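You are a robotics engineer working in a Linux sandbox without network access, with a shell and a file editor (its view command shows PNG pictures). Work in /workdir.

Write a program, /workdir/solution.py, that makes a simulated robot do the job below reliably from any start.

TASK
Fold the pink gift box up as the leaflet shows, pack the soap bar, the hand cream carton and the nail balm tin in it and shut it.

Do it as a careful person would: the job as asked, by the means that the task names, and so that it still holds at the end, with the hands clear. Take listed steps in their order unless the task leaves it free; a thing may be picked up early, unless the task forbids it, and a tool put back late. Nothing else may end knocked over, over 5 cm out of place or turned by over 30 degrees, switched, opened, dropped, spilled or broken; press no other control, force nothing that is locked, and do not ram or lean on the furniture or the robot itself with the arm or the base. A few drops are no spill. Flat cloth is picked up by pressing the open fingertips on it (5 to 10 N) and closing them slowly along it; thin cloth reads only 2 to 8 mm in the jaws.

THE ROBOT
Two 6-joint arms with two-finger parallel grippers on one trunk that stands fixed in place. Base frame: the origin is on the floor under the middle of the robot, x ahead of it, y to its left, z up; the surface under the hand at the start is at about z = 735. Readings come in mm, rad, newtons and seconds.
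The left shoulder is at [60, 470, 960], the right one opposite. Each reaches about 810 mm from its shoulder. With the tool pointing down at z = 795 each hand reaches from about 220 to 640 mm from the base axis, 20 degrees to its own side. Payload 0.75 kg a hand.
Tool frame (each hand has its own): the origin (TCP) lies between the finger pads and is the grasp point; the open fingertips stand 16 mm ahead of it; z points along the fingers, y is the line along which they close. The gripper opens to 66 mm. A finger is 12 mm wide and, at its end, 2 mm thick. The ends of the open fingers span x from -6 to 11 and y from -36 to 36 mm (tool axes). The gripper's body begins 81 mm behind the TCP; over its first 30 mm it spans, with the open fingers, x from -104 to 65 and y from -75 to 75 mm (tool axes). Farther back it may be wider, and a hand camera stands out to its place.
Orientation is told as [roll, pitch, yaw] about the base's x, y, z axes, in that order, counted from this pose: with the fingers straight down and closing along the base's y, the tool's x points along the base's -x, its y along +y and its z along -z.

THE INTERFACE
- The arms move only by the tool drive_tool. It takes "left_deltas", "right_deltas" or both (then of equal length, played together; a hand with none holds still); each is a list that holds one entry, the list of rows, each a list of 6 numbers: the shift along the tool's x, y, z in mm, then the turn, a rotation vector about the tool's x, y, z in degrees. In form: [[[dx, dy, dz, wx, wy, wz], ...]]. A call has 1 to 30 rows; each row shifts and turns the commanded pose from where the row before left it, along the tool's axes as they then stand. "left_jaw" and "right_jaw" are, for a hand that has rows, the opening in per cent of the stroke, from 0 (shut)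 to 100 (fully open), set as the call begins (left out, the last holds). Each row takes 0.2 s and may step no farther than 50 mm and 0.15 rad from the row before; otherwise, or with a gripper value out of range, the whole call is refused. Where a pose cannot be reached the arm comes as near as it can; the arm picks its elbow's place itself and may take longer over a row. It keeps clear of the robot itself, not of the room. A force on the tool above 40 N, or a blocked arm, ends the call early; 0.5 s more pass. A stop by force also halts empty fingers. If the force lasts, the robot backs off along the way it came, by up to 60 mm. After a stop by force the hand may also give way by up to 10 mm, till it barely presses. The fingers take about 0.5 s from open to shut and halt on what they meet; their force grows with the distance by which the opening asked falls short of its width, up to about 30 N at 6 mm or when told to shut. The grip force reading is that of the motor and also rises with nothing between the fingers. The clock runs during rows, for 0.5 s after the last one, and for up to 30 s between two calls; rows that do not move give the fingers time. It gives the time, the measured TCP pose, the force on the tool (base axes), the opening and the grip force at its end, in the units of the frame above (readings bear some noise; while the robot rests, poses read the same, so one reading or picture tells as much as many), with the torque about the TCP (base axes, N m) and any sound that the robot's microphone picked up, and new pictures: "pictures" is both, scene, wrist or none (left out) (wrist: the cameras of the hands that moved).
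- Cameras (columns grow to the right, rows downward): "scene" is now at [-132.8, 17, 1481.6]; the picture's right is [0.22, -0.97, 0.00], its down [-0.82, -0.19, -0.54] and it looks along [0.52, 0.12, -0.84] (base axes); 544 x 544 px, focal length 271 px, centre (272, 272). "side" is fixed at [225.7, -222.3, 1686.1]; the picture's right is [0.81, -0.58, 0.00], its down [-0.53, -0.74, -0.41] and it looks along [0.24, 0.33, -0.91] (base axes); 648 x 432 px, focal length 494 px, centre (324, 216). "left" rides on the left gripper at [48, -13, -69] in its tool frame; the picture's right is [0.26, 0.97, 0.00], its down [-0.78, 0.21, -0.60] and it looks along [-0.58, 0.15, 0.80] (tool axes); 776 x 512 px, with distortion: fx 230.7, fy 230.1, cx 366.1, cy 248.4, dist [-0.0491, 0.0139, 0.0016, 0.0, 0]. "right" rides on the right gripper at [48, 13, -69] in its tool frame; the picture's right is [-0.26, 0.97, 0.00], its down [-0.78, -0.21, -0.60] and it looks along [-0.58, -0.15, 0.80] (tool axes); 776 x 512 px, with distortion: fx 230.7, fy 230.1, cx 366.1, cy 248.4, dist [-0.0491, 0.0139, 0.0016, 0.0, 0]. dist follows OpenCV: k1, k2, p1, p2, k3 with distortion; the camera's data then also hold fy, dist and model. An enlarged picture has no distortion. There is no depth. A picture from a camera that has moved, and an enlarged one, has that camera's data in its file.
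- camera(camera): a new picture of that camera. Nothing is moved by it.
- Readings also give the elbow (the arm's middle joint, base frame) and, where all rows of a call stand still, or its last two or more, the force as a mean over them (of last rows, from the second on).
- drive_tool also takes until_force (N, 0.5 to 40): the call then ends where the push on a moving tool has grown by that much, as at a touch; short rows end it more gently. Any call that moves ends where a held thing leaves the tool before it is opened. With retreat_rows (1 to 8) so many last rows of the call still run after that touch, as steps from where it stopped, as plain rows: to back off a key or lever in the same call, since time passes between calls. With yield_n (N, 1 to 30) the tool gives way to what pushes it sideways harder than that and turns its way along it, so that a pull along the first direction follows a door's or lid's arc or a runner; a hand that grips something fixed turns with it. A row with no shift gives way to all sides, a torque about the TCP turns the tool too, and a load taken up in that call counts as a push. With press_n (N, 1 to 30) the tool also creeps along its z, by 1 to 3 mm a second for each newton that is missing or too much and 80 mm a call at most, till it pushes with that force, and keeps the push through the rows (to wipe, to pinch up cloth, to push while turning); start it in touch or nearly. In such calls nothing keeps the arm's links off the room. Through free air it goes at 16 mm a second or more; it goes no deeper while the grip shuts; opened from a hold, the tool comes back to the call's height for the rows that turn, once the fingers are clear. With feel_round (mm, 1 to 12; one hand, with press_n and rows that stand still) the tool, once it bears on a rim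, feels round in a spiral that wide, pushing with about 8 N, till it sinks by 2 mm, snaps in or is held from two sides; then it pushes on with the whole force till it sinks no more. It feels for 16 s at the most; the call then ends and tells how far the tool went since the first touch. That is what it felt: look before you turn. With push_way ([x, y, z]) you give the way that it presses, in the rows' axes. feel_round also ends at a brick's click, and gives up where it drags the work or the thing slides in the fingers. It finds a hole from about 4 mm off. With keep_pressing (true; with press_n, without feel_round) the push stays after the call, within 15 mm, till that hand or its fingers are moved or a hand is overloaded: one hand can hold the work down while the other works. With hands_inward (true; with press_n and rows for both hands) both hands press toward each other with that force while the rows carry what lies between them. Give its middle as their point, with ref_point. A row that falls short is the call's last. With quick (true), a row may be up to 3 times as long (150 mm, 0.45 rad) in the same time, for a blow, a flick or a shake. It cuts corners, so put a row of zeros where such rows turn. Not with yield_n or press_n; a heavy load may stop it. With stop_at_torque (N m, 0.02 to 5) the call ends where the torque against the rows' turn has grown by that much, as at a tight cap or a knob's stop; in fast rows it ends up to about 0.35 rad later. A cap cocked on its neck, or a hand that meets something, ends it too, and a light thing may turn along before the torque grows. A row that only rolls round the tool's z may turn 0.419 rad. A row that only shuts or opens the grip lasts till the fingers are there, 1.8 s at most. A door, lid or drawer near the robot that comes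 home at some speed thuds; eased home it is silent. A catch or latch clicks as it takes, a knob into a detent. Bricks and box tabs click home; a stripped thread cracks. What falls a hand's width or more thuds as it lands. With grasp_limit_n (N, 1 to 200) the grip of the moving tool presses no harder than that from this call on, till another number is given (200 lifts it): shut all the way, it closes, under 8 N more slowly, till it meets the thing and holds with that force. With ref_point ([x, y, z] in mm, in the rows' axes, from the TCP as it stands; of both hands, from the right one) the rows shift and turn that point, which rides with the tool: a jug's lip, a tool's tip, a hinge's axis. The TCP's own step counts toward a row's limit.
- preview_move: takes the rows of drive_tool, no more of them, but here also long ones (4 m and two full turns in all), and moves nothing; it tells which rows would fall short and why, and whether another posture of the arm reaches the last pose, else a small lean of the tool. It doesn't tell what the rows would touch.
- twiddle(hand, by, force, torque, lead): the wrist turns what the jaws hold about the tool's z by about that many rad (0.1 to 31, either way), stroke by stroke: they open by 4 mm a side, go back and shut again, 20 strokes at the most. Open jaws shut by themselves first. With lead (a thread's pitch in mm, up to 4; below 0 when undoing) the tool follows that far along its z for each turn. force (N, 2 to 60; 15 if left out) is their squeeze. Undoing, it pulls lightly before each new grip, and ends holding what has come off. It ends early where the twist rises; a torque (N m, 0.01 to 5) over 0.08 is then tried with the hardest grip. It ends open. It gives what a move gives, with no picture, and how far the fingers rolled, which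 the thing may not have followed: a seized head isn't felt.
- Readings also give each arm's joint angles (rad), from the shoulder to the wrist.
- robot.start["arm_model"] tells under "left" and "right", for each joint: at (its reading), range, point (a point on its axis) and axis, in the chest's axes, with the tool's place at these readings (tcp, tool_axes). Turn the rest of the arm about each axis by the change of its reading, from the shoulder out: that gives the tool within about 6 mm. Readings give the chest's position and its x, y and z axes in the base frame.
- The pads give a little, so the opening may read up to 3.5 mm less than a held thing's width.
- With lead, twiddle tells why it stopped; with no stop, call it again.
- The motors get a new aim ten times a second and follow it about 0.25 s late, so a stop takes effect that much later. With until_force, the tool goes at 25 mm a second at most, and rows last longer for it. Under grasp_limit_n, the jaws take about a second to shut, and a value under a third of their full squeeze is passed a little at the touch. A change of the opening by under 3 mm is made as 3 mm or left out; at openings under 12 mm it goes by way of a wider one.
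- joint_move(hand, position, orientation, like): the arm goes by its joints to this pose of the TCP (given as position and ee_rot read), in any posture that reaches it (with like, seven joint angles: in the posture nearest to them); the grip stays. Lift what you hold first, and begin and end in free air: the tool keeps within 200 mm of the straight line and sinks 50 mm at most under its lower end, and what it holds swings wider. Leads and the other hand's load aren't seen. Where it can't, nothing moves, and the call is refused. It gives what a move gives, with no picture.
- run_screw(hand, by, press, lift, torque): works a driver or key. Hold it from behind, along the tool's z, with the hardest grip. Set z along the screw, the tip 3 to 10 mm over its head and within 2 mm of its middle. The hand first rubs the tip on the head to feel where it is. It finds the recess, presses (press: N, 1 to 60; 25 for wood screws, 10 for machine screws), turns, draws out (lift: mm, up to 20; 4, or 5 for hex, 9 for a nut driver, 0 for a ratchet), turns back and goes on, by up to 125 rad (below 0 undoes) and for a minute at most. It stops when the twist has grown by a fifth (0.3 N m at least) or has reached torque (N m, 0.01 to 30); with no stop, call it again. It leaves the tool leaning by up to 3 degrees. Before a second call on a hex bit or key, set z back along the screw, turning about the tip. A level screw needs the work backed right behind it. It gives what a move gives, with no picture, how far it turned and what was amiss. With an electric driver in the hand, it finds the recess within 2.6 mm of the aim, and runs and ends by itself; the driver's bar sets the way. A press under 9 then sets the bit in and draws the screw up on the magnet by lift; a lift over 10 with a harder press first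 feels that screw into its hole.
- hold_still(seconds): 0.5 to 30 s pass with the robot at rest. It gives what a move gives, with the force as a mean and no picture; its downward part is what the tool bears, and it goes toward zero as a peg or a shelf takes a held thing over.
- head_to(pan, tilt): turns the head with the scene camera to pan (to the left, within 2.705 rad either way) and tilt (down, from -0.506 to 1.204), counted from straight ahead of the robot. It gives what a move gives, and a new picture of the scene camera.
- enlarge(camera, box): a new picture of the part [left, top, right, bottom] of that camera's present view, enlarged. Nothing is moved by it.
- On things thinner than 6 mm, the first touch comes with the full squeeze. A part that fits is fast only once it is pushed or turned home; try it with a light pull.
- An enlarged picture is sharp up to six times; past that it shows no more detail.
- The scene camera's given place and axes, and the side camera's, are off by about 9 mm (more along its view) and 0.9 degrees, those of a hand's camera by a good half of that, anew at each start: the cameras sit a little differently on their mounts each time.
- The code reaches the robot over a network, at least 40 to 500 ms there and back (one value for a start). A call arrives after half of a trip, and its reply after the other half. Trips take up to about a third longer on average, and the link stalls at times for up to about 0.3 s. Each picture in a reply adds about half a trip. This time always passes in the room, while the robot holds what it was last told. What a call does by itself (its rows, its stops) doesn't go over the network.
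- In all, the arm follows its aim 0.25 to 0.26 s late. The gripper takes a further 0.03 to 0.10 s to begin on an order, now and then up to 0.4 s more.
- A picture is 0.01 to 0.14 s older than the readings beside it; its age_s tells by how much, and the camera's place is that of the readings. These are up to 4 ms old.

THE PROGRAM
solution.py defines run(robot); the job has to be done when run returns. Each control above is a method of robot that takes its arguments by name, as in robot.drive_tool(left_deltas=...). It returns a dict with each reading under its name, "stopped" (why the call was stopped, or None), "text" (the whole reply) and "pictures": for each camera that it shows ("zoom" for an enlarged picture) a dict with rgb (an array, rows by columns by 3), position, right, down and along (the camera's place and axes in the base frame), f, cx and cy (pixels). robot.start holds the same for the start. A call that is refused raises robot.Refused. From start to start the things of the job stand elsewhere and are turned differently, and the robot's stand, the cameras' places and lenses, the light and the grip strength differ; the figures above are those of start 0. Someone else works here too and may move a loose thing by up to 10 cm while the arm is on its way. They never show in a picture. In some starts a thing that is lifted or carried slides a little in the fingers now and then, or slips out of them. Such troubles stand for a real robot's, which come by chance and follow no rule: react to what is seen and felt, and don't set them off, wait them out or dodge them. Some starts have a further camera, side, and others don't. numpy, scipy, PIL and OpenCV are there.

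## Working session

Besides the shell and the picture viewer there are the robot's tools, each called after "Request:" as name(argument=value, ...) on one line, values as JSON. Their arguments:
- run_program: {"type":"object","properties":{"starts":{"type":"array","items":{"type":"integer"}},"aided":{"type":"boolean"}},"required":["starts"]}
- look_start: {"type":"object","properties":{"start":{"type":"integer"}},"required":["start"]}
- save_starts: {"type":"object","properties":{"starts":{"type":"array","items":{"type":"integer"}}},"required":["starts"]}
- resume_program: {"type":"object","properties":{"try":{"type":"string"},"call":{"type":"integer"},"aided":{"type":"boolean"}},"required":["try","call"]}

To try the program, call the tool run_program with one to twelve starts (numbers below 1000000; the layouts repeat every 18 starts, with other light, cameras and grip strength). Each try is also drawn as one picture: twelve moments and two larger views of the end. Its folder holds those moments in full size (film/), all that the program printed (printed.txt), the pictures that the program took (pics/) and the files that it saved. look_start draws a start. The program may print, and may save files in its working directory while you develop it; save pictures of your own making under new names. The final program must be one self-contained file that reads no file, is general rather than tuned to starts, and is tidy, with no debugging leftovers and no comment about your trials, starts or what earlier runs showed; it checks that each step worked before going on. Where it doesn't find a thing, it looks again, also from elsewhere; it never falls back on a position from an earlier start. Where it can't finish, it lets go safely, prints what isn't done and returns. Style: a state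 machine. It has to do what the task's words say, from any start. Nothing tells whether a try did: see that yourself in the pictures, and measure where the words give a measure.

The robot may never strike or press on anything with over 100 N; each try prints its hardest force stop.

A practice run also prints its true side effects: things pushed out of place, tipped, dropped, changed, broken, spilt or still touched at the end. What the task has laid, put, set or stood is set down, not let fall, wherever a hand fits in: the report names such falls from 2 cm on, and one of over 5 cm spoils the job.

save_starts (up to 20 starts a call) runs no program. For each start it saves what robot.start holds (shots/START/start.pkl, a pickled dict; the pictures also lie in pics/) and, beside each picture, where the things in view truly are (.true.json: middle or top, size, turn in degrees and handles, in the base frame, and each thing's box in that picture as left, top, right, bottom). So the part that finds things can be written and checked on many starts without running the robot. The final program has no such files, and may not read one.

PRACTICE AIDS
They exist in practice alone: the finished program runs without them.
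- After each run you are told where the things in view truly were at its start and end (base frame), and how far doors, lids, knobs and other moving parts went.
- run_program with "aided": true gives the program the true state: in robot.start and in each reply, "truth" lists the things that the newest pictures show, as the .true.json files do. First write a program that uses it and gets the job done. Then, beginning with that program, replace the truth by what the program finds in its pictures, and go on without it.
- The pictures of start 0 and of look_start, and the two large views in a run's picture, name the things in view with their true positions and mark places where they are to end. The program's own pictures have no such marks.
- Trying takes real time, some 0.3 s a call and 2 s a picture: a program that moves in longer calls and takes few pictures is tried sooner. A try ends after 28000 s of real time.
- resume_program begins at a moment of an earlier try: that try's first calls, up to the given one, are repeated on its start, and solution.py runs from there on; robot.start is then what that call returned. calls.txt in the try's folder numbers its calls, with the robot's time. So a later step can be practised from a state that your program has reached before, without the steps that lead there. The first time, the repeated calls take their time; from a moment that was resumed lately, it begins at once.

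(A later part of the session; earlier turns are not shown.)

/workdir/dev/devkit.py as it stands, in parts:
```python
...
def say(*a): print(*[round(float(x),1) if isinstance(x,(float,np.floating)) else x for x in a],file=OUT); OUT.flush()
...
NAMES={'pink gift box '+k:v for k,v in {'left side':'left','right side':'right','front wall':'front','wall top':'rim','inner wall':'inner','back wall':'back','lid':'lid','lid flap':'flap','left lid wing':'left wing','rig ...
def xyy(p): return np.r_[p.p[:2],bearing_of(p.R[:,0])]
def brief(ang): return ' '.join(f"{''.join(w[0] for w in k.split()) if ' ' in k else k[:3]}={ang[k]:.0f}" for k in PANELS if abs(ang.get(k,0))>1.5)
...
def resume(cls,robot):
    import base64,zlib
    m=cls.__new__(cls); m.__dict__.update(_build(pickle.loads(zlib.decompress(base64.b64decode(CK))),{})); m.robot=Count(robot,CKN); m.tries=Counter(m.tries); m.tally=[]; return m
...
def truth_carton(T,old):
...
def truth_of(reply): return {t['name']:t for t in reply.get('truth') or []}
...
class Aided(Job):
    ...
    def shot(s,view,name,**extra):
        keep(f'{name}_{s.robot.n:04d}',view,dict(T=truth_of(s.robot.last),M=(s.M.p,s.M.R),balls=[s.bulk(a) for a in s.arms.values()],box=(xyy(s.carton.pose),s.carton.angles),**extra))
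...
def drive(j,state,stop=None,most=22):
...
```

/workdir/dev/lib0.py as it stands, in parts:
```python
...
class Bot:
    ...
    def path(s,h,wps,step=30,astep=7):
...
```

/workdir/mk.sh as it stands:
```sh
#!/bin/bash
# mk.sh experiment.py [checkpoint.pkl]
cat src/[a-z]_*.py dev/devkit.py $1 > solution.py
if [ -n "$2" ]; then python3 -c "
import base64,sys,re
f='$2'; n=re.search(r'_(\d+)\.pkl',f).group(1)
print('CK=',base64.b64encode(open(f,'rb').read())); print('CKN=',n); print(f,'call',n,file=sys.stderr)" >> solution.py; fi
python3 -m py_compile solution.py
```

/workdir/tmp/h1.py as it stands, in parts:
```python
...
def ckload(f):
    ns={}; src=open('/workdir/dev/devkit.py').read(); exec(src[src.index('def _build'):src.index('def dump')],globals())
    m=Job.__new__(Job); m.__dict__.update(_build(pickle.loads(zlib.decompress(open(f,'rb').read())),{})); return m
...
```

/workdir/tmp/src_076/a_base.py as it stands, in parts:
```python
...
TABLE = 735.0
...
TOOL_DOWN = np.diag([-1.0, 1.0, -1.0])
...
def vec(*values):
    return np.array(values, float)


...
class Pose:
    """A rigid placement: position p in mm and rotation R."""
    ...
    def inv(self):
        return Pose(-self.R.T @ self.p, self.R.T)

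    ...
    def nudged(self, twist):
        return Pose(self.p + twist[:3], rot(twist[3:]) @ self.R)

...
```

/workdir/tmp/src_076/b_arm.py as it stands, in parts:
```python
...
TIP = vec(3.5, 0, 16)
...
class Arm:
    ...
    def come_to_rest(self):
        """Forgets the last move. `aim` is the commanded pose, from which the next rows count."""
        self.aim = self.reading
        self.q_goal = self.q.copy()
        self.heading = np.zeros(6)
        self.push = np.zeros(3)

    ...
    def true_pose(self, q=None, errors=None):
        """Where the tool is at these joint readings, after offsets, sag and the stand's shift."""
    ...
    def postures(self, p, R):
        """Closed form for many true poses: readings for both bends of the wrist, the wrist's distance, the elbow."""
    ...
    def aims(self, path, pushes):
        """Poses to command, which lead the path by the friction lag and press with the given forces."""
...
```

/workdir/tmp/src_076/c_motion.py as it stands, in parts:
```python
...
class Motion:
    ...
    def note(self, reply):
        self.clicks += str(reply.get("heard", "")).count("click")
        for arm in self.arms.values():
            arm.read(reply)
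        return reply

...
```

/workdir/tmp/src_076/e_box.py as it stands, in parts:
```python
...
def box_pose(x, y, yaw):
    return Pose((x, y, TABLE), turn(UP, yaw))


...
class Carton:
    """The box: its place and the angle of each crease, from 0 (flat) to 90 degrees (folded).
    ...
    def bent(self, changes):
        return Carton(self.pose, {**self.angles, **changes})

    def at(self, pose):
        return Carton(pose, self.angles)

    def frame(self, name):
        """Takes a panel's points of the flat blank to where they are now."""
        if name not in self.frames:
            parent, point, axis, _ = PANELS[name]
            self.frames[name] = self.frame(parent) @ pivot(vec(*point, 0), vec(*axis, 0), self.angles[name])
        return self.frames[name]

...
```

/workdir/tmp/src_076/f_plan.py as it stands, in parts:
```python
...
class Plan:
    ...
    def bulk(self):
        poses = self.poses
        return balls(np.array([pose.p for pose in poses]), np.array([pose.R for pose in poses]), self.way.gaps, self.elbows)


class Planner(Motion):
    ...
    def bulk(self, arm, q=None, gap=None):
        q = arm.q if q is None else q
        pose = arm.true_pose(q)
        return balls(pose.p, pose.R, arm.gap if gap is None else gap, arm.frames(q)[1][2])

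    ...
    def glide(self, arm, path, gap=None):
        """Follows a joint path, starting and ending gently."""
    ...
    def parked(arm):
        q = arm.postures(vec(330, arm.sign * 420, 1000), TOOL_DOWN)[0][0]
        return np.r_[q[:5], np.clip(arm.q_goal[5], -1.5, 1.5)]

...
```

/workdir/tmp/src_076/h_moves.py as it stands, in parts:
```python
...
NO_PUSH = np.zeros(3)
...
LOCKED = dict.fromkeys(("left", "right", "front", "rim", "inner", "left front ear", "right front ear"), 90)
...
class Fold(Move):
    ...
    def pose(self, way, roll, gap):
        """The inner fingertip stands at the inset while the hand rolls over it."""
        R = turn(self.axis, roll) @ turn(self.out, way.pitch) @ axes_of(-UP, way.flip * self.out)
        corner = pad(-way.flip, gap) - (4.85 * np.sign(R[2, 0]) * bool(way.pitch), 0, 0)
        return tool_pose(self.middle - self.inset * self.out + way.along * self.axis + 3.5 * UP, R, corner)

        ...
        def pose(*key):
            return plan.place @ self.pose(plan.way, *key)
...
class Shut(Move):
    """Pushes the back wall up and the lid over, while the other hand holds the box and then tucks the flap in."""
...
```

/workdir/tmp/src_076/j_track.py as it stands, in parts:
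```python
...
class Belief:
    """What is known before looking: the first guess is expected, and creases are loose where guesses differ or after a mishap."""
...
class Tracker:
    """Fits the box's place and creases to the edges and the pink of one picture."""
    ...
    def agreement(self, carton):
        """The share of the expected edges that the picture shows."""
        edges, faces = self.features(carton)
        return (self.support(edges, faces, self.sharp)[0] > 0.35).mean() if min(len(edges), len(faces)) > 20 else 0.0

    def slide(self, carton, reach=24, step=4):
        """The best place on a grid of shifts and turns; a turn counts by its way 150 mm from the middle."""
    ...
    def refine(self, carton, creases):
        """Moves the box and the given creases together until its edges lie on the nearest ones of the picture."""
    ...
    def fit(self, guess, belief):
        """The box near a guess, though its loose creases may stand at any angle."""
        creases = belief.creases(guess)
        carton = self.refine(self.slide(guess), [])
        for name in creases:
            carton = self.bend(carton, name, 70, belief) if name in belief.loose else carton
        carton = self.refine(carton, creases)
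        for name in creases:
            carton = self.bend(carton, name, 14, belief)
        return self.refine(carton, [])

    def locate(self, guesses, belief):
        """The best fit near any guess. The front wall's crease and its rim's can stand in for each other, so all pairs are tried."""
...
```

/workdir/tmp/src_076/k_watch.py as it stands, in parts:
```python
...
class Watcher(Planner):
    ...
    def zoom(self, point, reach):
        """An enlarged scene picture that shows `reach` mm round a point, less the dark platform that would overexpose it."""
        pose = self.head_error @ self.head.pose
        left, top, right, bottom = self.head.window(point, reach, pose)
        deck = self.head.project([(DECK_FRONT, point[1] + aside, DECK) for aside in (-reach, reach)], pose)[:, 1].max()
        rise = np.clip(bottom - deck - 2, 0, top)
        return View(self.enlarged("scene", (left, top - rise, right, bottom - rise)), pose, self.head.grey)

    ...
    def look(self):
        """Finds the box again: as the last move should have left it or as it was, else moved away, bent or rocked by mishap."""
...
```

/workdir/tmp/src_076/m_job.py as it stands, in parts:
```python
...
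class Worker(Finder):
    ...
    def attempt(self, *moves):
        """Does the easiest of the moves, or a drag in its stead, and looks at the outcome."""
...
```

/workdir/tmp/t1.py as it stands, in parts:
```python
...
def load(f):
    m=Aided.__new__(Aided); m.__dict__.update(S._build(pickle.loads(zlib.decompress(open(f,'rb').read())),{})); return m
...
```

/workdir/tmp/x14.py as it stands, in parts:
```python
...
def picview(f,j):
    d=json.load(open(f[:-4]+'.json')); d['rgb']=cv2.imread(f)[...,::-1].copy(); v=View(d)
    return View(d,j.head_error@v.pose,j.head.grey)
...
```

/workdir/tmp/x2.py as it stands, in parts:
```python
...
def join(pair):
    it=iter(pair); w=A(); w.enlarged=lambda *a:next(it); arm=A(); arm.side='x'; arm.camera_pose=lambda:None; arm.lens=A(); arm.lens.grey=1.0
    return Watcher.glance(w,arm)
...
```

Request:
run_program(starts=[103], aided=true)

```text
start 103: the program ran to its end; ended at 96 s after 52 calls; force stops 0; side effects: none; picture: runs/077_start103/film.png
truly, at the start (base frame, mm): pink gift box middle [274.0, 149.0, 736.0], turned -81.0 degrees; soap bar middle [547.0, -80.0, 750.0], turned 82.0 degrees; pink gift box inside top [275.0, 149.0, 737.0], turned -81.0 degrees; hand cream carton middle [526.0, 16.0, 751.0], turned 164.0 degrees; nail balm tin middle [460.0, -58.0, 749.0], turned 76.0 degrees; pink gift box right side middle [293.0, 38.0, 736.0], turned to 0.0 degrees (shut 90.0, open 0.0); pink gift box right back ear middle [376.0, 53.0, 736.0], turned to -0.0 degrees (shut 90.0, open 0.0); pink gift box right front ear middle [207.0, 25.0, 736.0], turned to 0.0 degrees (shut 90.0, open 0.0); pink gift box back wall middle [359.0, 163.0, 736.0], turned to -0.0 degrees (shut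 90.0, open 0.0); gift goods tray middle [513.0, -34.0, 741.0], turned 76.0 degrees; pink gift box lid middle [440.0, 177.0, 736.0], turned to 0.0 degrees (shut 90.0, open 0.0); pink gift box front wall middle [190.0, 135.0, 736.0], turned to 0.0 degrees (shut 90.0, open 0.0); pink gift box left back ear middle [340.0, 273.0, 736.0], turned to -0.0 degrees (shut 90.0, open 0.0); pink gift box left side middle [256.0, 260.0, 736.0], turned to -0.0 degrees (shut 90.0, open 0.0); pink gift box right lid wing middle [460.0, 77.0, 736.0], turned to -0.1 degrees (shut 90.0, open 0.0); pink gift box wall top middle [162.0, 130.0, 736.0], turned to 0.0 degrees (shut 90.0, open 0.0)
truly, at the end (base frame, mm): pink gift box middle [274.0, 149.0, 736.0], turned -81.0 degrees; soap bar middle [547.0, -80.0, 750.0], turned 82.0 degrees; pink gift box inside top [275.0, 149.0, 737.0], turned -81.0 degrees; hand cream carton middle [526.0, 16.0, 751.0], turned 164.0 degrees; nail balm tin middle [460.0, -58.0, 749.0], turned 76.0 degrees; pink gift box left back ear middle [340.0, 273.0, 736.0], turned to -0.0 degrees (shut 90.0, open 0.0); pink gift box left side middle [256.0, 260.0, 736.0], turned to -0.0 degrees (shut 90.0, open 0.0); pink gift box left lid wing middle [426.0, 278.0, 736.0], turned to -0.0 degrees (shut 90.0, open 0.0); gift box leaflet middle [611.0, 423.0, 868.0], turned -39.0 degrees; pink gift box left front ear middle [171.0, 245.0, 736.0], turned to 0.0 degrees (shut 90.0, open 0.0); pink gift box back wall middle [359.0, 163.0, 736.0], turned to -0.0 degrees (shut 90.0, open 0.0); pink gift box lid middle [440.0, 177.0, 736.0], turned to 0.0 degrees (shut 90.0, open 0.0); pink gift box lid flap middle [516.0, 189.0, 736.0], turned to 0.0 degrees (shut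 90.0, open 0.0); pink gift box front wall middle [190.0, 135.0, 736.0], turned to 0.0 degrees (shut 90.0, open 0.0); pink gift box wall top middle [162.0, 130.0, 736.0], turned to 0.0 degrees (shut 90.0, open 0.0)
truly, parts that move: pink gift box right side turns from 90 (shut) to 0 (open) degrees: 0 at the start, 0 to 0 on the way, 0 at the end; pink gift box right back ear turns from 90 (shut) to 0 (open) degrees: -0 at the start, -0 to -0 on the way, -0 at the end; pink gift box right front ear turns from 90 (shut) to 0 (open) degrees: 0 at the start, 0 to 0 on the way, 0 at the end; pink gift box back wall turns from 90 (shut) to 0 (open) degrees: -0 at the start, -0 to -0 on the way, -0 at the end; pink gift box lid turns from 90 (shut) to 0 (open) degrees: 0 at the start, 0 to 0 on the way, 0 at the end; pink gift box front wall turns from 90 (shut) to 0 (open) degrees: 0 at the start, 0 to 0 on the way, 0 at the end; pink gift box left back ear turns from 90 (shut) to 0 (open) degrees: -0 at the start, -0 to -0 on the way, -0 at the end; pink gift box left side turns from 90 (shut) to 0 (open) degrees: -0 at the start, -0 to -0 on the way, -0 at the end
```

```bash
cd /workdir && cat runs/077_start103/out.txt | tail -8 | cut -c1-300; ls runs/077_start103/ck*; cat >> dev/devkit.py <<'E'
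class Lid(Aided):
    split=True
    def probe(s,*a): pass
    def state(s,arm,tag=''):
        v=s.zoom(s.carton.pose((0,0,60)),150); T=truth_of(s.robot.last); s.shot(v,'lid')
        c=truth_carton(s.robot.T,s.carton.at(s.M.inv()@s.carton.pose)); here=s.M@truth_carton({k:t for k,t in T.items() if NAMES.get(k)!='lid'},c).pose; inv=here.inv()
        say('  ',s.robot.n,tag,arm.side[0],*[(inv@a.true_pose())(TIP).round().astype(int) for a in s.arms.values() if a.true_pose().p[2]<TABLE+200],'lag',inv.R@(arm.true_pose()(TIP)-arm.true_pose(arm.q_goal)(TIP)),'box',xyy(s.carton.pose.inv()@here),' '.join('%.0f%s'%(c.angles[k],'' if any(NAMES.get(n)==k for n in T) else '?') for k in('back','lid','flap')))
    def move(s,arm,*poses,**kw):
        for part in([[p] for p in poses] if s.split and poses else [poses]):
            try: super().move(arm,*part,**kw)
            finally: s.state(arm)
def revive(cls,robot):
    j=resume(cls,robot); j.robot.n=986; j.note(robot.start); j.clicks=2
    for a in j.arms.values(): a.come_to_rest()
    arm=j.arms['left']
    for k in range(5):
        if j.drive(arm,[[0,0,-5,0,0,0]]*4+[[0,0,5,0,0,0]]*8+[[5,0,0,0,0,0]]*4+[[-5,0,-5,0,0,0]]*4,until_force=0.5)['stopped']: break
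    else: say('NO STOP')
    for a in j.arms.values():
        a.come_to_rest()
        for dq in(0.05,-0.05,0.05,0): j.glide(a,[j.parked(a)+dq])
    j.zoom(vec(370,170,TABLE),250)
    c=truth_carton(truth_of(j.robot.last),Carton(box_pose(363,172,-60)).bent({**LOCKED,'left back ear':87,'right back ear':87,'back':35,'left wing':95,'right wing':95,'flap':67}))
    j.carton=c.at(j.M@c.pose).bent(LOCKED); j.guesses=[]; j.look()
    for g in j.gifts: j.fixtures.pop(g.name,None)
    j.find_things=lambda:None
    say('box',xyy(j.carton.pose),brief(j.carton.angles))
    return j
E
cat > dev/e9.py <<'E'
def run(robot):
    j=revive(Lid,robot)
    try: j.attempt(Shut(j.box))
    except Exception: say(traceback.format_exc()[-600:])
E
./mk.sh dev/e9.py runs/077_start103/ck_surveyed_*.pkl; sed -n 984,988p runs/076_start103/calls.txt; sed -n '/def find_things/,$p' src/l_find.py; sed -n 14,25p src/k_watch.py
```

```text
left_position: [323.3, 420.4, 1001.0]
left_ee_rot: [0.026, -0.025, 0.613]
left_wrist_force: [1.3, -0.4, 1.3]
left_wrist_torque: [0.02, 0.08, 0.01]
left_finger_gap: 65.9
left_gripper_force: 0.1
left_joint angles: [0.213, -0.276, 0.0, 2.063, -0.037, 1.358, 0.833]
left_elbow: [36.1, 474.9, 
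runs/077_start103/ck_surveyed_51.pkl
984 2020.3 s drive_tool
985 2021.9 s drive_tool
986 2025.7 s drive_tool
987 2025.8 s enlarge
988 2028.0 s enlarge
    def find_things(self):
        """Looks over the table, and takes a close look at what has moved or lies in the box."""
        box, tray = self.carton.pose.p, self.tray.pose.p if self.tray.pose else vec(560, -300, TABLE)
        wide = self.zoom((box + tray) / 2, np.linalg.norm(box - tray) / 2 + 260)
        for thing in [self.tray] + self.gifts:
            known, found = self.expected(thing), self.search(thing, wide)
            if thing.seen and found and not thing.seat and thing.distance(known, found) < 14:
                continue
            thing.seen = any(self.measure(thing, self.zoom(guess.p, thing.size[0]), guess)
                             for guess in ((known, found) if thing.seat else (found, known)) if guess)

    def seek(self, gift):
        """Looks for a gift with the hand cameras: where it was, in the box, and along the platform that hides the near table."""
        known = self.expected(gift)
        for point in [pose.p for pose in (known or self.tray.pose, self.carton.pose) if pose] \
                + [vec(330, y, TABLE) for y in (-250, 0, 250)]:
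            for arm in sorted(self.arms.values(), key=lambda arm: -arm.sign * point[1]):
                if self.visit(arm, point + 150 * UP, 0, 0, 0):
                    guesses = [known and np.linalg.norm(known.p - point) < 100 and known, self.search(gift, self.glance(arm))]
                    found = any(self.measure(gift, self.peer(arm, guess.p, 75), guess) for guess in guesses if guess)
                    self.park(arm)
                    if found:
                        return
                    break
        raise Trouble(f"the {gift.name} is nowhere to be seen")

    def grip_offset(self, arm, gift, held):
        """How far from its middle a gift is gripped, along its length; `held` is its planned pose in the tool frame."""
        tool = arm.true_pose()
        view = self.peer(arm, tool(TIP), gift.size[0] / 2 + 20)
        pose, share = gift.fit(view, tool @ held, HELD)
        self.measured(gift, view, tool @ held, [(share, 0, pose)])
        return np.clip(pose.inv()(tool(TIP))[0], -14, 14) if share > 0.25 else 0.0

    def __init__(self, robot):
        super().__init__(robot)
        self.head = View(robot.start["pictures"]["scene"])
        self.head_error = Pose()
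        self.guesses = []
        for arm in self.arms.values():
            arm.lens = View(robot.start["pictures"][arm.side])

    def turn_head(self, pan, tilt):
        self.head = View(self.note(self.robot.head_to(pan=pan, tilt=tilt))["pictures"]["scene"])
runs/077_start103/ck_surveyed_51.pkl call 51
```

```bash
cd /workdir && grep -n "HALT\|None\|stopped" runs/077_start103/out.txt | cut -c1-250; grep -n "def learn_droop" -A8 src/b_arm.py; python3 - <<'E'
import sys
sys.path.insert(0,'dev'); from sub import sub
sub('dev/e9.py',"""    j=revive(Lid,robot)
    try: j.attempt(Shut(j.box))""","""    try: j=revive(Lid,robot); j.attempt(Shut(j.box))""")
E
./mk.sh dev/e9.py runs/077_start103/ck_surveyed_*.pkl
```

```text
35:HALT 52 stopped in row 3 (left hand): the force on the tool changed by as much as was asked; the commanded pose now lies on the row's line, as far along as the tool got []
36:stopped in row 3 (left hand): the force on the tool changed by as much as was asked; the commanded pose now lies on the row's line, as far along as the tool got clock: 96.3
138:    def learn_droop(self, gain):
139-        """After a free move: takes up a share of what the tool still misses."""
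140-        miss = self.frames(self.q)[0].twist_to(self.frames(self.q_goal)[0])
141-        if np.linalg.norm(miss[:3]) < 20:
142-            self.droop += gain * miss * vec(1, 1, 1, 0.5, 0.5, 0.5)runs/077_start103/ck_surveyed_51.pkl call 51
```

```bash
cd /workdir && python3 - <<'E'
import sys
sys.path.insert(0,'dev'); from sub import sub
sub('dev/devkit.py',"""    arm=j.arms['left']
    for k in range(5):
        if j.drive(arm,[[0,0,-5,0,0,0]]*4+[[0,0,5,0,0,0]]*8+[[5,0,0,0,0,0]]*4+[[-5,0,-5,0,0,0]]*4,until_force=0.5)['stopped']: break
    else: say('NO STOP')
    for a in j.arms.values():
        a.come_to_rest()
        for dq in(0.05,-0.05,0.05,0): j.glide(a,[j.parked(a)+dq])
""","""    for a in j.arms.values():
        a.heading=np.sign(j.parked(a)-a.postures(vec(370,150,880),TOOL_DOWN)[0][0])*vec(1,1,1,0,0,0); a.aim=a.aims([a.q],[NO_PUSH])[0]; old=a.droop.copy()
        for rep in range(2):
            for dq in(0.05,-0.05,0.05,-0.05,0.05,-0.05,0.05,0): j.glide(a,[np.r_[j.parked(a)[:5],0]+dq])
            extra=a.droop-old; say(a.side,'droop',old*vec(1,1,1,57,57,57),'extra',extra*vec(1,1,1,57,57,57)); a.aim=a.aim.nudged(-extra); a.droop=old.copy()
""")
E
./mk.sh dev/e9.py runs/077_start103/ck_surveyed_*.pkl; sed -n 132,137p src/b_arm.py; grep -n "def nudged" -A3 src/a_base.py
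```

```text
                push = push - SHOULDER_FRICTION * UP
            torque = J[:3].T @ push + J[3:].T @ cross(pose.R @ TIP, push)
            aims.append(self.frames(q + self.heading * lag + torque / STIFFNESS)[0].nudged(self.droop))
        self.q_goal, self.push = np.array(path[-1]), np.array(pushes[-1], float)
        return aims

100:    def nudged(self, twist):
101-        return Pose(self.p + twist[:3], rot(twist[3:]) @ self.R)
102-
103-    def twist_to(self, other):
runs/077_start103/ck_surveyed_51.pkl call 51
```

Request:
resume_program(try="076_start103", call=986, aided=true)

```text
start 103: the program ran to its end; ended at 2191 s after 107 calls; force stops 0; side effects: none; picture: runs/078_start103/film.png
truly, at the start (base frame, mm): pink gift box middle [274.0, 149.0, 736.0], turned -81.0 degrees; soap bar middle [547.0, -80.0, 750.0], turned 82.0 degrees; pink gift box inside top [275.0, 149.0, 737.0], turned -81.0 degrees; hand cream carton middle [526.0, 16.0, 751.0], turned 164.0 degrees; nail balm tin middle [460.0, -58.0, 749.0], turned 76.0 degrees; pink gift box right side middle [293.0, 38.0, 736.0], turned to 0.0 degrees (shut 90.0, open 0.0); pink gift box right back ear middle [376.0, 53.0, 736.0], turned to -0.0 degrees (shut 90.0, open 0.0); pink gift box right front ear middle [207.0, 25.0, 736.0], turned to 0.0 degrees (shut 90.0, open 0.0); pink gift box back wall middle [359.0, 163.0, 736.0], turned to -0.0 degrees (shut 90.0, open 0.0); gift goods tray middle [513.0, -34.0, 741.0], turned 76.0 degrees; pink gift box lid middle [440.0, 177.0, 736.0], turned to 0.0 degrees (shut 90.0, open 0.0); pink gift box front wall middle [190.0, 135.0, 736.0], turned to 0.0 degrees (shut 90.0, open 0.0); pink gift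 box left back ear middle [340.0, 273.0, 736.0], turned to -0.0 degrees (shut 90.0, open 0.0); pink gift box left side middle [256.0, 260.0, 736.0], turned to -0.0 degrees (shut 90.0, open 0.0); pink gift box right lid wing middle [460.0, 77.0, 736.0], turned to -0.1 degrees (shut 90.0, open 0.0); pink gift box wall top middle [162.0, 130.0, 736.0], turned to 0.0 degrees (shut 90.0, open 0.0)
truly, at the end (base frame, mm): pink gift box middle [338.0, 142.0, 736.0], turned -60.0 degrees; soap bar middle [320.0, 177.0, 747.0], turned 119.0 degrees; pink gift box inside top [339.0, 142.0, 737.0], turned -60.0 degrees; hand cream carton middle [348.0, 134.0, 747.0], turned 27.0 degrees; nail balm tin middle [366.0, 98.0, 746.0], turned 119.0 degrees; pink gift box left back ear middle [360.0, 220.0, 761.0], turned to 89.5 degrees (shut 90.0, open 0.0); pink gift box left lid wing middle [301.0, 213.0, 766.0], turned to 95.1 degrees (shut 90.0, open 0.0); pink gift box left side middle [296.0, 216.0, 762.0], turned to 90.5 degrees (shut 90.0, open 0.0); gift box leaflet middle [611.0, 423.0, 868.0], turned -39.0 degrees; pink gift box lid middle [343.0, 144.0, 785.0], turned to 95.1 degrees (shut 90.0, open 0.0); pink gift box back wall middle [391.0, 172.0, 762.0], turned to 87.8 degrees (shut 90.0, open 0.0); pink gift box left front ear middle [261.0, 162.0, 762.0], turned to 89.6 degrees (shut 90.0, open 0.0); pink gift box wall top middle [288.0, 113.0, 788.0], turned to 87.3 degrees (shut 90.0, open 0.0); pink gift box lid flap middle [294.0, 116.0, 760.0], turned to 84.7 degrees (shut 90.0, open 0.0); pink gift box front wall middle [286.0, 112.0, 762.0], turned to 89.5 degrees (shut 90.0, open 0.0); pink gift box right back ear middle [417.0, 120.0, 762.0], turned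 to 89.5 degrees (shut 90.0, open 0.0)
truly, parts that move: pink gift box right side turns from 90 (shut) to 0 (open) degrees: 0 at the start, 0 to 146.5 on the way, 90.4 at the end; pink gift box right back ear turns from 90 (shut) to 0 (open) degrees: -0 at the start, -18.7 to 148.3 on the way, 89.5 at the end; pink gift box right front ear turns from 90 (shut) to 0 (open) degrees: 0 at the start, -27.7 to 147.9 on the way, 89.6 at the end; pink gift box back wall turns from 90 (shut) to 0 (open) degrees: -0 at the start, -3 to 90.5 on the way, 87.8 at the end; pink gift box lid turns from 90 (shut) to 0 (open) degrees: 0 at the start, -0.5 to 95.1 on the way, 95.1 at the end; pink gift box front wall turns from 90 (shut) to 0 (open) degrees: 0 at the start, -1.4 to 90.7 on the way, 89.5 at the end; pink gift box left back ear turns from 90 (shut) to 0 (open) degrees: -0 at the start, -4.3 to 148.2 on the way, 89.5 at the end; pink gift box left side turns from 90 (shut) to 0 (open) degrees: -0 at the start, -0 to 141.7 on the way, 90.5 at the end
```

```bash
cd /workdir; cat $(ls -d runs/*_start103* | tail -1)/out.txt | sed -E 's/ +/ /g; s/\[ /[/g' | cut -c1-170
```

```text
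left droop [0.6 0.9 2.4 0.1 -0.2 0.1] extra [-2.6 0.8 -4.5 0.2 0.6 -0.2]
left droop [0.6 0.9 2.4 0.1 -0.2 0.1] extra [0.2 -0. 0.3 -0. 0.1 0. ]
right droop [0.4 0.5 3.3 0.3 -0.1 0.1] extra [1.4 0.9 -0.8 0.3 -0.2 -0.4]
right droop [0.4 0.5 3.3 0.3 -0.1 0.1] extra [-0.1 -0. -0.5 0. -0. 0.1]
 -> moved [1.7 1.8 0.2] 0.80 | err [1.7 1.8 0.2] 
box [338.3 139.2 -59.9] fro=90 rim=90 inn=90 bac=35 fla=57 lef=90 lfe=90 lbe=86 lw=95 rig=90 rfe=90 rbe=89 rw=96
shut the lid costs 4.7
 1020 t=2080 cpu=3 shut the lid left 1.1 {} [0 240 70] [0. 0.]
 1020 t=2080 cpu=3 tuck the flap in right 1.9 {} [20 -95 93] [0. 0.3]
 1020 t=2080 cpu=3 hold the box down right 1.8 {} [75 -45 59] [-0.7 0. ]
 1024 r [79 -43 56] lag [2.9 -0.2 -4.9] box [-1.4 -1.8 -0. ] 36 -0? 57?
 1030 r [77 -44 53] lag [0.1 -0.8 -1. ] box [-1.4 -1.8 -0. ] 36 -0? 57?
 1036 l [-3 240 65] [76 -43 54] lag [-2.3 -1.6 -4.7] box [-1.1 -1.5 -0.3] 36 -0 57
 1038 l [0 211 72] [76 -43 54] lag [-0.4 0.4 2.2] box [-1.1 -1.6 -0.3] 41 0 60
 1040 l [1 174 97] [76 -43 54] lag [0.5 0.7 2.6] box [-1. -1.6 -0.3] 52 1 58
 1042 l [1 120 103] [76 -43 54] lag [0. 1. 2.6] box [-1.3 -1.6 0. ] 69 4 57
 1044 l [0 68 104] [76 -43 54] lag [-1.2 1.9 0.9] box [-1.1 -1.8 0.1] 88 5 57
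 1046 l [1 55 104] [76 -43 54] lag [0.1 4.7 2.1] box [-1.2 -1.9 0.3] 90 14 57
 1048 l [0 42 99] [76 -43 54] lag [-1.1 5.3 2.4] box [-1.3 -2.1 0.4] 90 28 57
 1050 l [1 29 91] [76 -43 53] lag [-0.4 4.5 3.6] box [-1.3 -2.1 0.4] 90 43 57
 1052 l [0 21 81] [76 -43 53] lag [-0.6 4.5 3.7] box [-1.3 -2.1 0.4] 90 58 57
 1054 r [0 21 80] [77 -44 59] lag [0.6 -0.1 -0. ] box [-1.3 -2.1 0.4] 90 59 57
 1056 r [0 21 80] [95 -43 80] lag [0.6 0.4 1.4] box [-1.3 -2.1 0.4] 90 59 57
 1061 r [0 20 80] [23 -96 87] lag [1.9 -3.3 -5.6] box [-1.4 -2.2 0.2] 90 60 57
 1063 r [0 20 80] [22 -79 87] lag [0.8 -0.2 -0.8] box [-1.4 -2.2 0.2] 90 60 62
 1065 r [0 19 79] [22 -75 79] lag [0.4 -0.7 -1.6] box [-1.4 -2.2 0.2] 90 61 70
 1067 r [0 18 79] [22 -70 74] lag [1. -0.3 -0.6] box [-1.4 -2.3 0.2] 90 62 80
 1069 r [0 18 79] [22 -66 67] lag [0.8 -2.6 -2. ] box [-1.4 -2.3 0.2] 86 68 82
 1073 r [0 18 79] [22 -58 66] lag [0.5 -1.5 0.1] box [-1.4 -2.3 0.2] 86 69 92
 1075 r [0 18 79] [20 -51 65] lag [-1.4 -1.3 -0.9] box [-1.4 -2.3 0.2] 86 69 102
 1080 l [0 12 69] [22 -53 67] lag [-0.4 2.9 2.6] box [-1.3 2. -0.6] 87 80 95
 1082 r [1 12 70] [23 -94 91] lag [0.7 4.7 5.2] box [-1.3 1.9 -0.7] 87 80 95
 1085 l [1 10 58] lag [-0.1 2.1 3.4] box [-1.4 1.8 -0.7] 88 93 87
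 1089 l [1 8 78] lag [-0.3 0.5 2.6] box [-1.4 1.6 -0.7] 88 95 85
 1091 l [1 9 118] lag [0.1 1. 2.6] box [-1.4 1.6 -0.7] 88 95 85
 -> moved [0.2 3.4 -0.9] 0.82 bac=87 lid=95 fla=90 rw=86 | err [1.5 1.7 -0.1] fla=5 lbe=-3
```

```bash
cd /workdir && cat > tmp/x17.py <<'E'
from x14 import *
j=ckload('/workdir/runs/077_start103/ck_surveyed_51.pkl'); bulk=[j.bulk(a) for a in j.arms.values()]
base=Carton(box_pose(338,139,-60)).bent({**LOCKED,'left back ear':87,'right back ear':87,'back':35,'left wing':95,'right wing':95,'flap':60})
for n in(1053,1092,1118,1140,1163,1184,1210,1236):
    t=Tracker(picview(f'/workdir/runs/076_start103/pics/{n}_zoom.png',j),bulk)
    gs=[base] if n==1053 else [o.at(base.pose) for o in Shut(base.at(Pose())).outcomes]+[base]
    base=t.locate(gs,Belief(gs,False)); print(n,xyy(base.pose),'%.2f'%t.agreement(base),[round(base.angles[k]) for k in('back','lid','flap')])
E
(cd tmp; python3 x17.py); cat > dev/e9.py <<'E'
def run(robot):
    Lid.split=False
    try: j=revive(Lid,robot); j.attempt(Shut(j.box))
    except Exception: say(traceback.format_exc()[-600:])
E
python3 - <<'E'
import sys
sys.path.insert(0,'dev'); from sub import sub
sub('dev/devkit.py',"""        for rep in range(2):
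            for dq in(0.05,-0.05,0.05,-0.05,0.05,-0.05,0.05,0): j.glide(a,[np.r_[j.parked(a)[:5],0]+dq])
            extra=a.droop-old; say(a.side,'droop',old*vec(1,1,1,57,57,57),'extra',extra*vec(1,1,1,57,57,57)); a.aim=a.aim.nudged(-extra); a.droop=old.copy()
""","""        a.aim=a.aim.nudged(-(vec(-2.4,0.8,-4.2,0.2,0.7,-0.2) if a.side=='left' else vec(1.3,0.9,-1.3,0.3,-0.2,-0.3))/vec(1,1,1,57,57,57))
""")
E
./mk.sh dev/e9.py runs/077_start103/ck_surveyed_*.pkl; cat > l.sh <<'E'
#!/bin/bash
cat $(ls -d /workdir/runs/*_start103* | tail -1)/out.txt | sed -E 's/ +/ /g; s/\[ /[/g; s/ \]/]/g; s/ t=[0-9]+ cpu=[0-9]+//' | grep -v "${1:-^box\|^station}" | cut -c1-170
E
chmod +x l.sh
```

```text
1053 [338.4 139.2 -59.9] 0.81 [35, 0, 57]
1092 [345.2 141.  -60.2] 0.70 [81, 65, 86]
1118 [348.3 145.5 -59.8] 0.78 [85, 72, 95]
1140 [351.2 150.  -60. ] 0.77 [85, 72, 95]
1163 [355.3 153.5 -59.3] 0.77 [85, 72, 95]
1184 [358.3 156.6 -59. ] 0.77 [85, 72, 95]
1210 [362.6 160.8 -59.1] 0.76 [85, 72, 95]
1236 [367.3 163.6 -59.5] 0.76 [85, 72, 96]runs/077_start103/ck_surveyed_51.pkl call 51
```

Request:
resume_program(try="076_start103", call=986, aided=true)

```text
start 103: the program ran to its end; ended at 2125 s after 55 calls; force stops 0; side effects: none; picture: runs/079_start103/film.png
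truly, at the start (base frame, mm): pink gift box middle [274.0, 149.0, 736.0], turned -81.0 degrees; soap bar middle [547.0, -80.0, 750.0], turned 82.0 degrees; pink gift box inside top [275.0, 149.0, 737.0], turned -81.0 degrees; hand cream carton middle [526.0, 16.0, 751.0], turned 164.0 degrees; nail balm tin middle [460.0, -58.0, 749.0], turned 76.0 degrees; pink gift box right side middle [293.0, 38.0, 736.0], turned to 0.0 degrees (shut 90.0, open 0.0); pink gift box right back ear middle [376.0, 53.0, 736.0], turned to -0.0 degrees (shut 90.0, open 0.0); pink gift box right front ear middle [207.0, 25.0, 736.0], turned to 0.0 degrees (shut 90.0, open 0.0); pink gift box back wall middle [359.0, 163.0, 736.0], turned to -0.0 degrees (shut 90.0, open 0.0); gift goods tray middle [513.0, -34.0, 741.0], turned 76.0 degrees; pink gift box lid middle [440.0, 177.0, 736.0], turned to 0.0 degrees (shut 90.0, open 0.0); pink gift box front wall middle [190.0, 135.0, 736.0], turned to 0.0 degrees (shut 90.0, open 0.0); pink gift box left back ear middle [340.0, 273.0, 736.0], turned to -0.0 degrees (shut 90.0, open 0.0); pink gift box left side middle [256.0, 260.0, 736.0], turned to -0.0 degrees (shut 90.0, open 0.0); pink gift box right lid wing middle [460.0, 77.0, 736.0], turned to -0.1 degrees (shut 90.0, open 0.0); pink gift box wall top middle [162.0, 130.0, 736.0], turned to 0.0 degrees (shut 90.0, open 0.0)
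truly, at the end (base frame, mm): pink gift box middle [341.0, 143.0, 736.0], turned -60.0 degrees; soap bar middle [323.0, 178.0, 747.0], turned 120.0 degrees; pink gift box inside top [342.0, 144.0, 737.0], turned -60.0 degrees; hand cream carton middle [351.0, 136.0, 747.0], turned 27.0 degrees; nail balm tin middle [369.0, 100.0, 746.0], turned 120.0 degrees; pink gift box left lid wing middle [311.0, 219.0, 817.0], turned to 95.3 degrees (shut 90.0, open 0.0); pink gift box left back ear middle [362.0, 223.0, 761.0], turned to 89.3 degrees (shut 90.0, open 0.0); pink gift box left side middle [298.0, 217.0, 762.0], turned to 90.5 degrees (shut 90.0, open 0.0); pink gift box lid flap middle [315.0, 128.0, 877.0], turned to 19.6 degrees (shut 90.0, open 0.0); pink gift box lid middle [366.0, 158.0, 828.0], turned to 52.7 degrees (shut 90.0, open 0.0); gift box leaflet middle [611.0, 423.0, 868.0], turned -39.0 degrees; pink gift box back wall middle [396.0, 175.0, 762.0], turned to 81.5 degrees (shut 90.0, open 0.0); pink gift box left front ear middle [263.0, 163.0, 762.0], turned to 89.6 degrees (shut 90.0, open 0.0); pink gift box wall top middle [292.0, 114.0, 788.0], turned to 87.3 degrees (shut 90.0, open 0.0); pink gift box inner wall middle [294.0, 116.0, 763.0], turned to 91.9 degrees (shut 90.0, open 0.0); pink gift box front wall middle [290.0, 113.0, 762.0], turned to 89.5 degrees (shut 90.0, open 0.0)
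truly, parts that move: pink gift box right side turns from 90 (shut) to 0 (open) degrees: 0 at the start, 0 to 90.5 on the way, 90.5 at the end; pink gift box right back ear turns from 90 (shut) to 0 (open) degrees: -0 at the start, -0 to 90.1 on the way, 89.3 at the end; pink gift box right front ear turns from 90 (shut) to 0 (open) degrees: 0 at the start, 0 to 0 on the way, 0 at the end; pink gift box back wall turns from 90 (shut) to 0 (open) degrees: -0 at the start, -0 to 90.5 on the way, 81.5 at the end; pink gift box lid turns from 90 (shut) to 0 (open) degrees: 0 at the start, -0.5 to 88.7 on the way, 52.7 at the end; pink gift box front wall turns from 90 (shut) to 0 (open) degrees: 0 at the start, 0 to 90.5 on the way, 89.5 at the end; pink gift box left back ear turns from 90 (shut) to 0 (open) degrees: -0 at the start, -0 to 90.1 on the way, 89.3 at the end; pink gift box left side turns from 90 (shut) to 0 (open) degrees: -0 at the start, -0 to 90.5 on the way, 90.5 at the end
```

```bash
cd /workdir; ./l.sh
```

```text
 -> moved [1.9 1.9 0.3] 0.80 | err [1.9 1.9 0.3] 
shut the lid costs 4.7
 988 shut the lid left 1.1 {} [0 240 70] [0. 0.]
 988 tuck the flap in right 1.9 {} [20 -95 93] [0. 0.3]
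 988 hold the box down right 1.8 {} [75 -45 59] [-0.7 0.]
 992 r [79 -45 54] lag [2. -1.7 -6.5] box [-1.5 -1.8 -0.1] 36 -0? 57?
 997 r [75 -44 53] lag [-1.2 -0.8 -0.8] box [-1.5 -1.3 -0.1] 36 -0? 57?
 1002 l [-2 240 66] [75 -44 53] lag [-1.7 -2.1 -4.1] box [-0.9 -1.7 -0.4] 36 -0 57
 1004 l [-1 69 104] [75 -44 53] lag [-1.3 2.6 1.2] box [-1.1 -1.9 -0.2] 88 5 57
 1006 l [0 42 99] [75 -44 53] lag [-1.7 5.8 2.] box [-1.7 -2.1 0.2] 90 28 57
 1008 l [0 22 80] [75 -44 53] lag [-1. 4.8 2.9] box [-1.7 -2.4 0.4] 90 58 57
 1010 r [0 20 79] [76 -44 59] lag [-0.8 0.1 0.4] box [-1.6 -2.7 0.5] 90 60 57
 1012 r [0 21 79] [96 -43 79] lag [0.8 0.6 0.9] box [-1.7 -2.9 0.5] 90 61 57
 1017 r [0 21 79] [22 -93 89] lag [0.8 -1.4 -3.7] box [-1.5 -3.4 0.2] 90 61 57
 1019 r [0 19 78] [24 -64 65] lag [2.2 -1.4 -4.1] box [-1.6 -3.4 0.1] 87 68 86
 1023 r [0 13 78] [19 -61 61] lag [-2.5 -5.5 -4.1] box [-1.2 3.7 -0.4] 86 72 87
 1028 l [0 13 78] [17 -58 69] lag [-0.5 5.4 11.] box [-1. 4.1 -0.4] 86 72 86
 1030 r [0 7 70] [28 -94 87] lag [7.2 6.6 1.8] box [-0.7 4.6 -0.2] 90 78 58
 1033 l [0 6 61] lag [-0.7 1.4 6.2] box [-0.7 4.6 -0.2] 90 86 36
 1037 l [0 7 78] lag [-0. 1.9 3.1] box [-0.9 4.6 -0.2] 86 74 20
 1039 l [1 6 118] lag [0.4 1.2 3.1] box [-1.1 4.5 -0.4] 82 54 20
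 -> moved [0.9 6.9 -0.3] 0.68 bac=81 lid=65 fla=140 lw=100 rw=106 | err [2.5 1.5 -0.5] lid=12 fla=120 lw=5
```

```bash
cd /workdir && python3 - <<'E'
import sys
sys.path.insert(0,'dev'); from sub import sub
sub('src/j_track.py',"""        carton = self.refine(self.slide(guess), [])
""","""        carton = max((self.refine(start, []) for start in (self.slide(guess), guess)), key=self.score)
""")
E
cat > tmp/x15.py <<'E'
from x14 import *
import time
for tag in sys.argv[1:]:
  rows=[]
  for e in pickle.load(open('/workdir/tmp/ajar.pkl','rb')):
    if e['tag']!=tag: continue
    j=ckload(e['ck']); t0=time.time(); t=Tracker(picview(e['f'],j),e['bulk'])
    g=j.carton.bent({'back':90,'lid':57,'left back ear':90,'right back ear':90})
    gs=[g,g.bent({'lid':70,'flap':95})] if tag!='off' else [g.bent({'lid':78,'flap':97}),g.bent({'lid':78}),g.bent({'back':86,'lid':72,'flap':90})]
    b=t.locate(gs,Belief(gs,False))
    a=b.angles; rows.append('%s %.2f %.0f %.0f %.1f %s'%(e['ck'][23:25],t.agreement(b),a['back']+a['lid']-sum(e['ang'][:2]),a['back']+a['lid']+a['flap']-sum(e['ang']),(xyy(j.carton.pose.inv()@b.pose)-e['shift'])[1],b.at(Pose()).frame('flap')(vec(0,269.3,0))[1:].round().astype(int)))
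  print(tag,time.time()-t0,' | '.join(rows))
E
cd tmp; export OMP_NUM_THREADS=1 OPENBLAS_NUM_THREADS=1; python3 x15.py ajar & python3 x15.py off; wait
```

```text
ajar 2.2327916622161865 67 0.72 0 -4 4.6 [-73  92] | 70 0.72 -0 -1 3.4 [-71  97] | 71 0.63 1 2 3.7 [-71  89] | 72 0.79 0 0 2.7 [-73  83] | 73 0.75 0 -1 0.7 [-70  96] | 74 0.79 -0 -1 2.0 [-74  80] | 75 0.77 -0 -0 1.7 [-74  87] | 76 0.78 0 5 1.7 [-70  88] | 78 0.78 0 1 2.7 [-74  88] | 80 0.67 -1 -5 1.7 [-72  95] | 82 0.80 0 -1 1.7 [-73  90] | 83 0.74 0 2 2.3 [-70  89] | 84 0.87 0 3 4.5 [-71  86] | 86 0.89 -1 -1 1.3 [-74  75] | 87 0.70 0 1 1.3 [-70  91] | 89 0.64 0 -0 2.5 [-70  91] | 91 0.74 -1 -2 2.3 [-70  95] | 95 0.70 -0 -1 3.8 [-73  87] | 97 0.70 0 -1 1.7 [-72  95]
off 3.0019917488098145 67 0.70 -0 -3 3.8 [-55  42] | 70 0.76 0 -3 2.7 [-55  43] | 71 0.72 -0 -2 3.7 [-56  39] | 72 0.77 1 -1 4.3 [-55  33] | 73 0.83 -1 1 2.1 [-89 107] | 74 0.80 0 -1 1.9 [-54  31] | 75 0.72 -1 -11 1.6 [-61  44] | 76 0.79 0 -3 3.2 [-55  35] | 78 0.84 -1 0 5.5 [-55  32] | 80 0.86 -0 -2 2.1 [-54  36] | 82 0.77 -1 -1 3.5 [-55  34] | 83 0.65 1 -5 6.5 [-60  34] | 84 0.85 -1 -3 6.1 [-56  39] | 86 0.80 -0 1 1.4 [-52  24] | 87 0.84 -0 -1 3.9 [-56  38] | 89 0.82 -1 0 4.8 [-54  36] | 91 0.80 -2 4 3.3 [-88 108] | 95 0.82 -0 14 3.6 [-42  32] | 97 0.89 -0 -1 3.5 [-55  39]
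```

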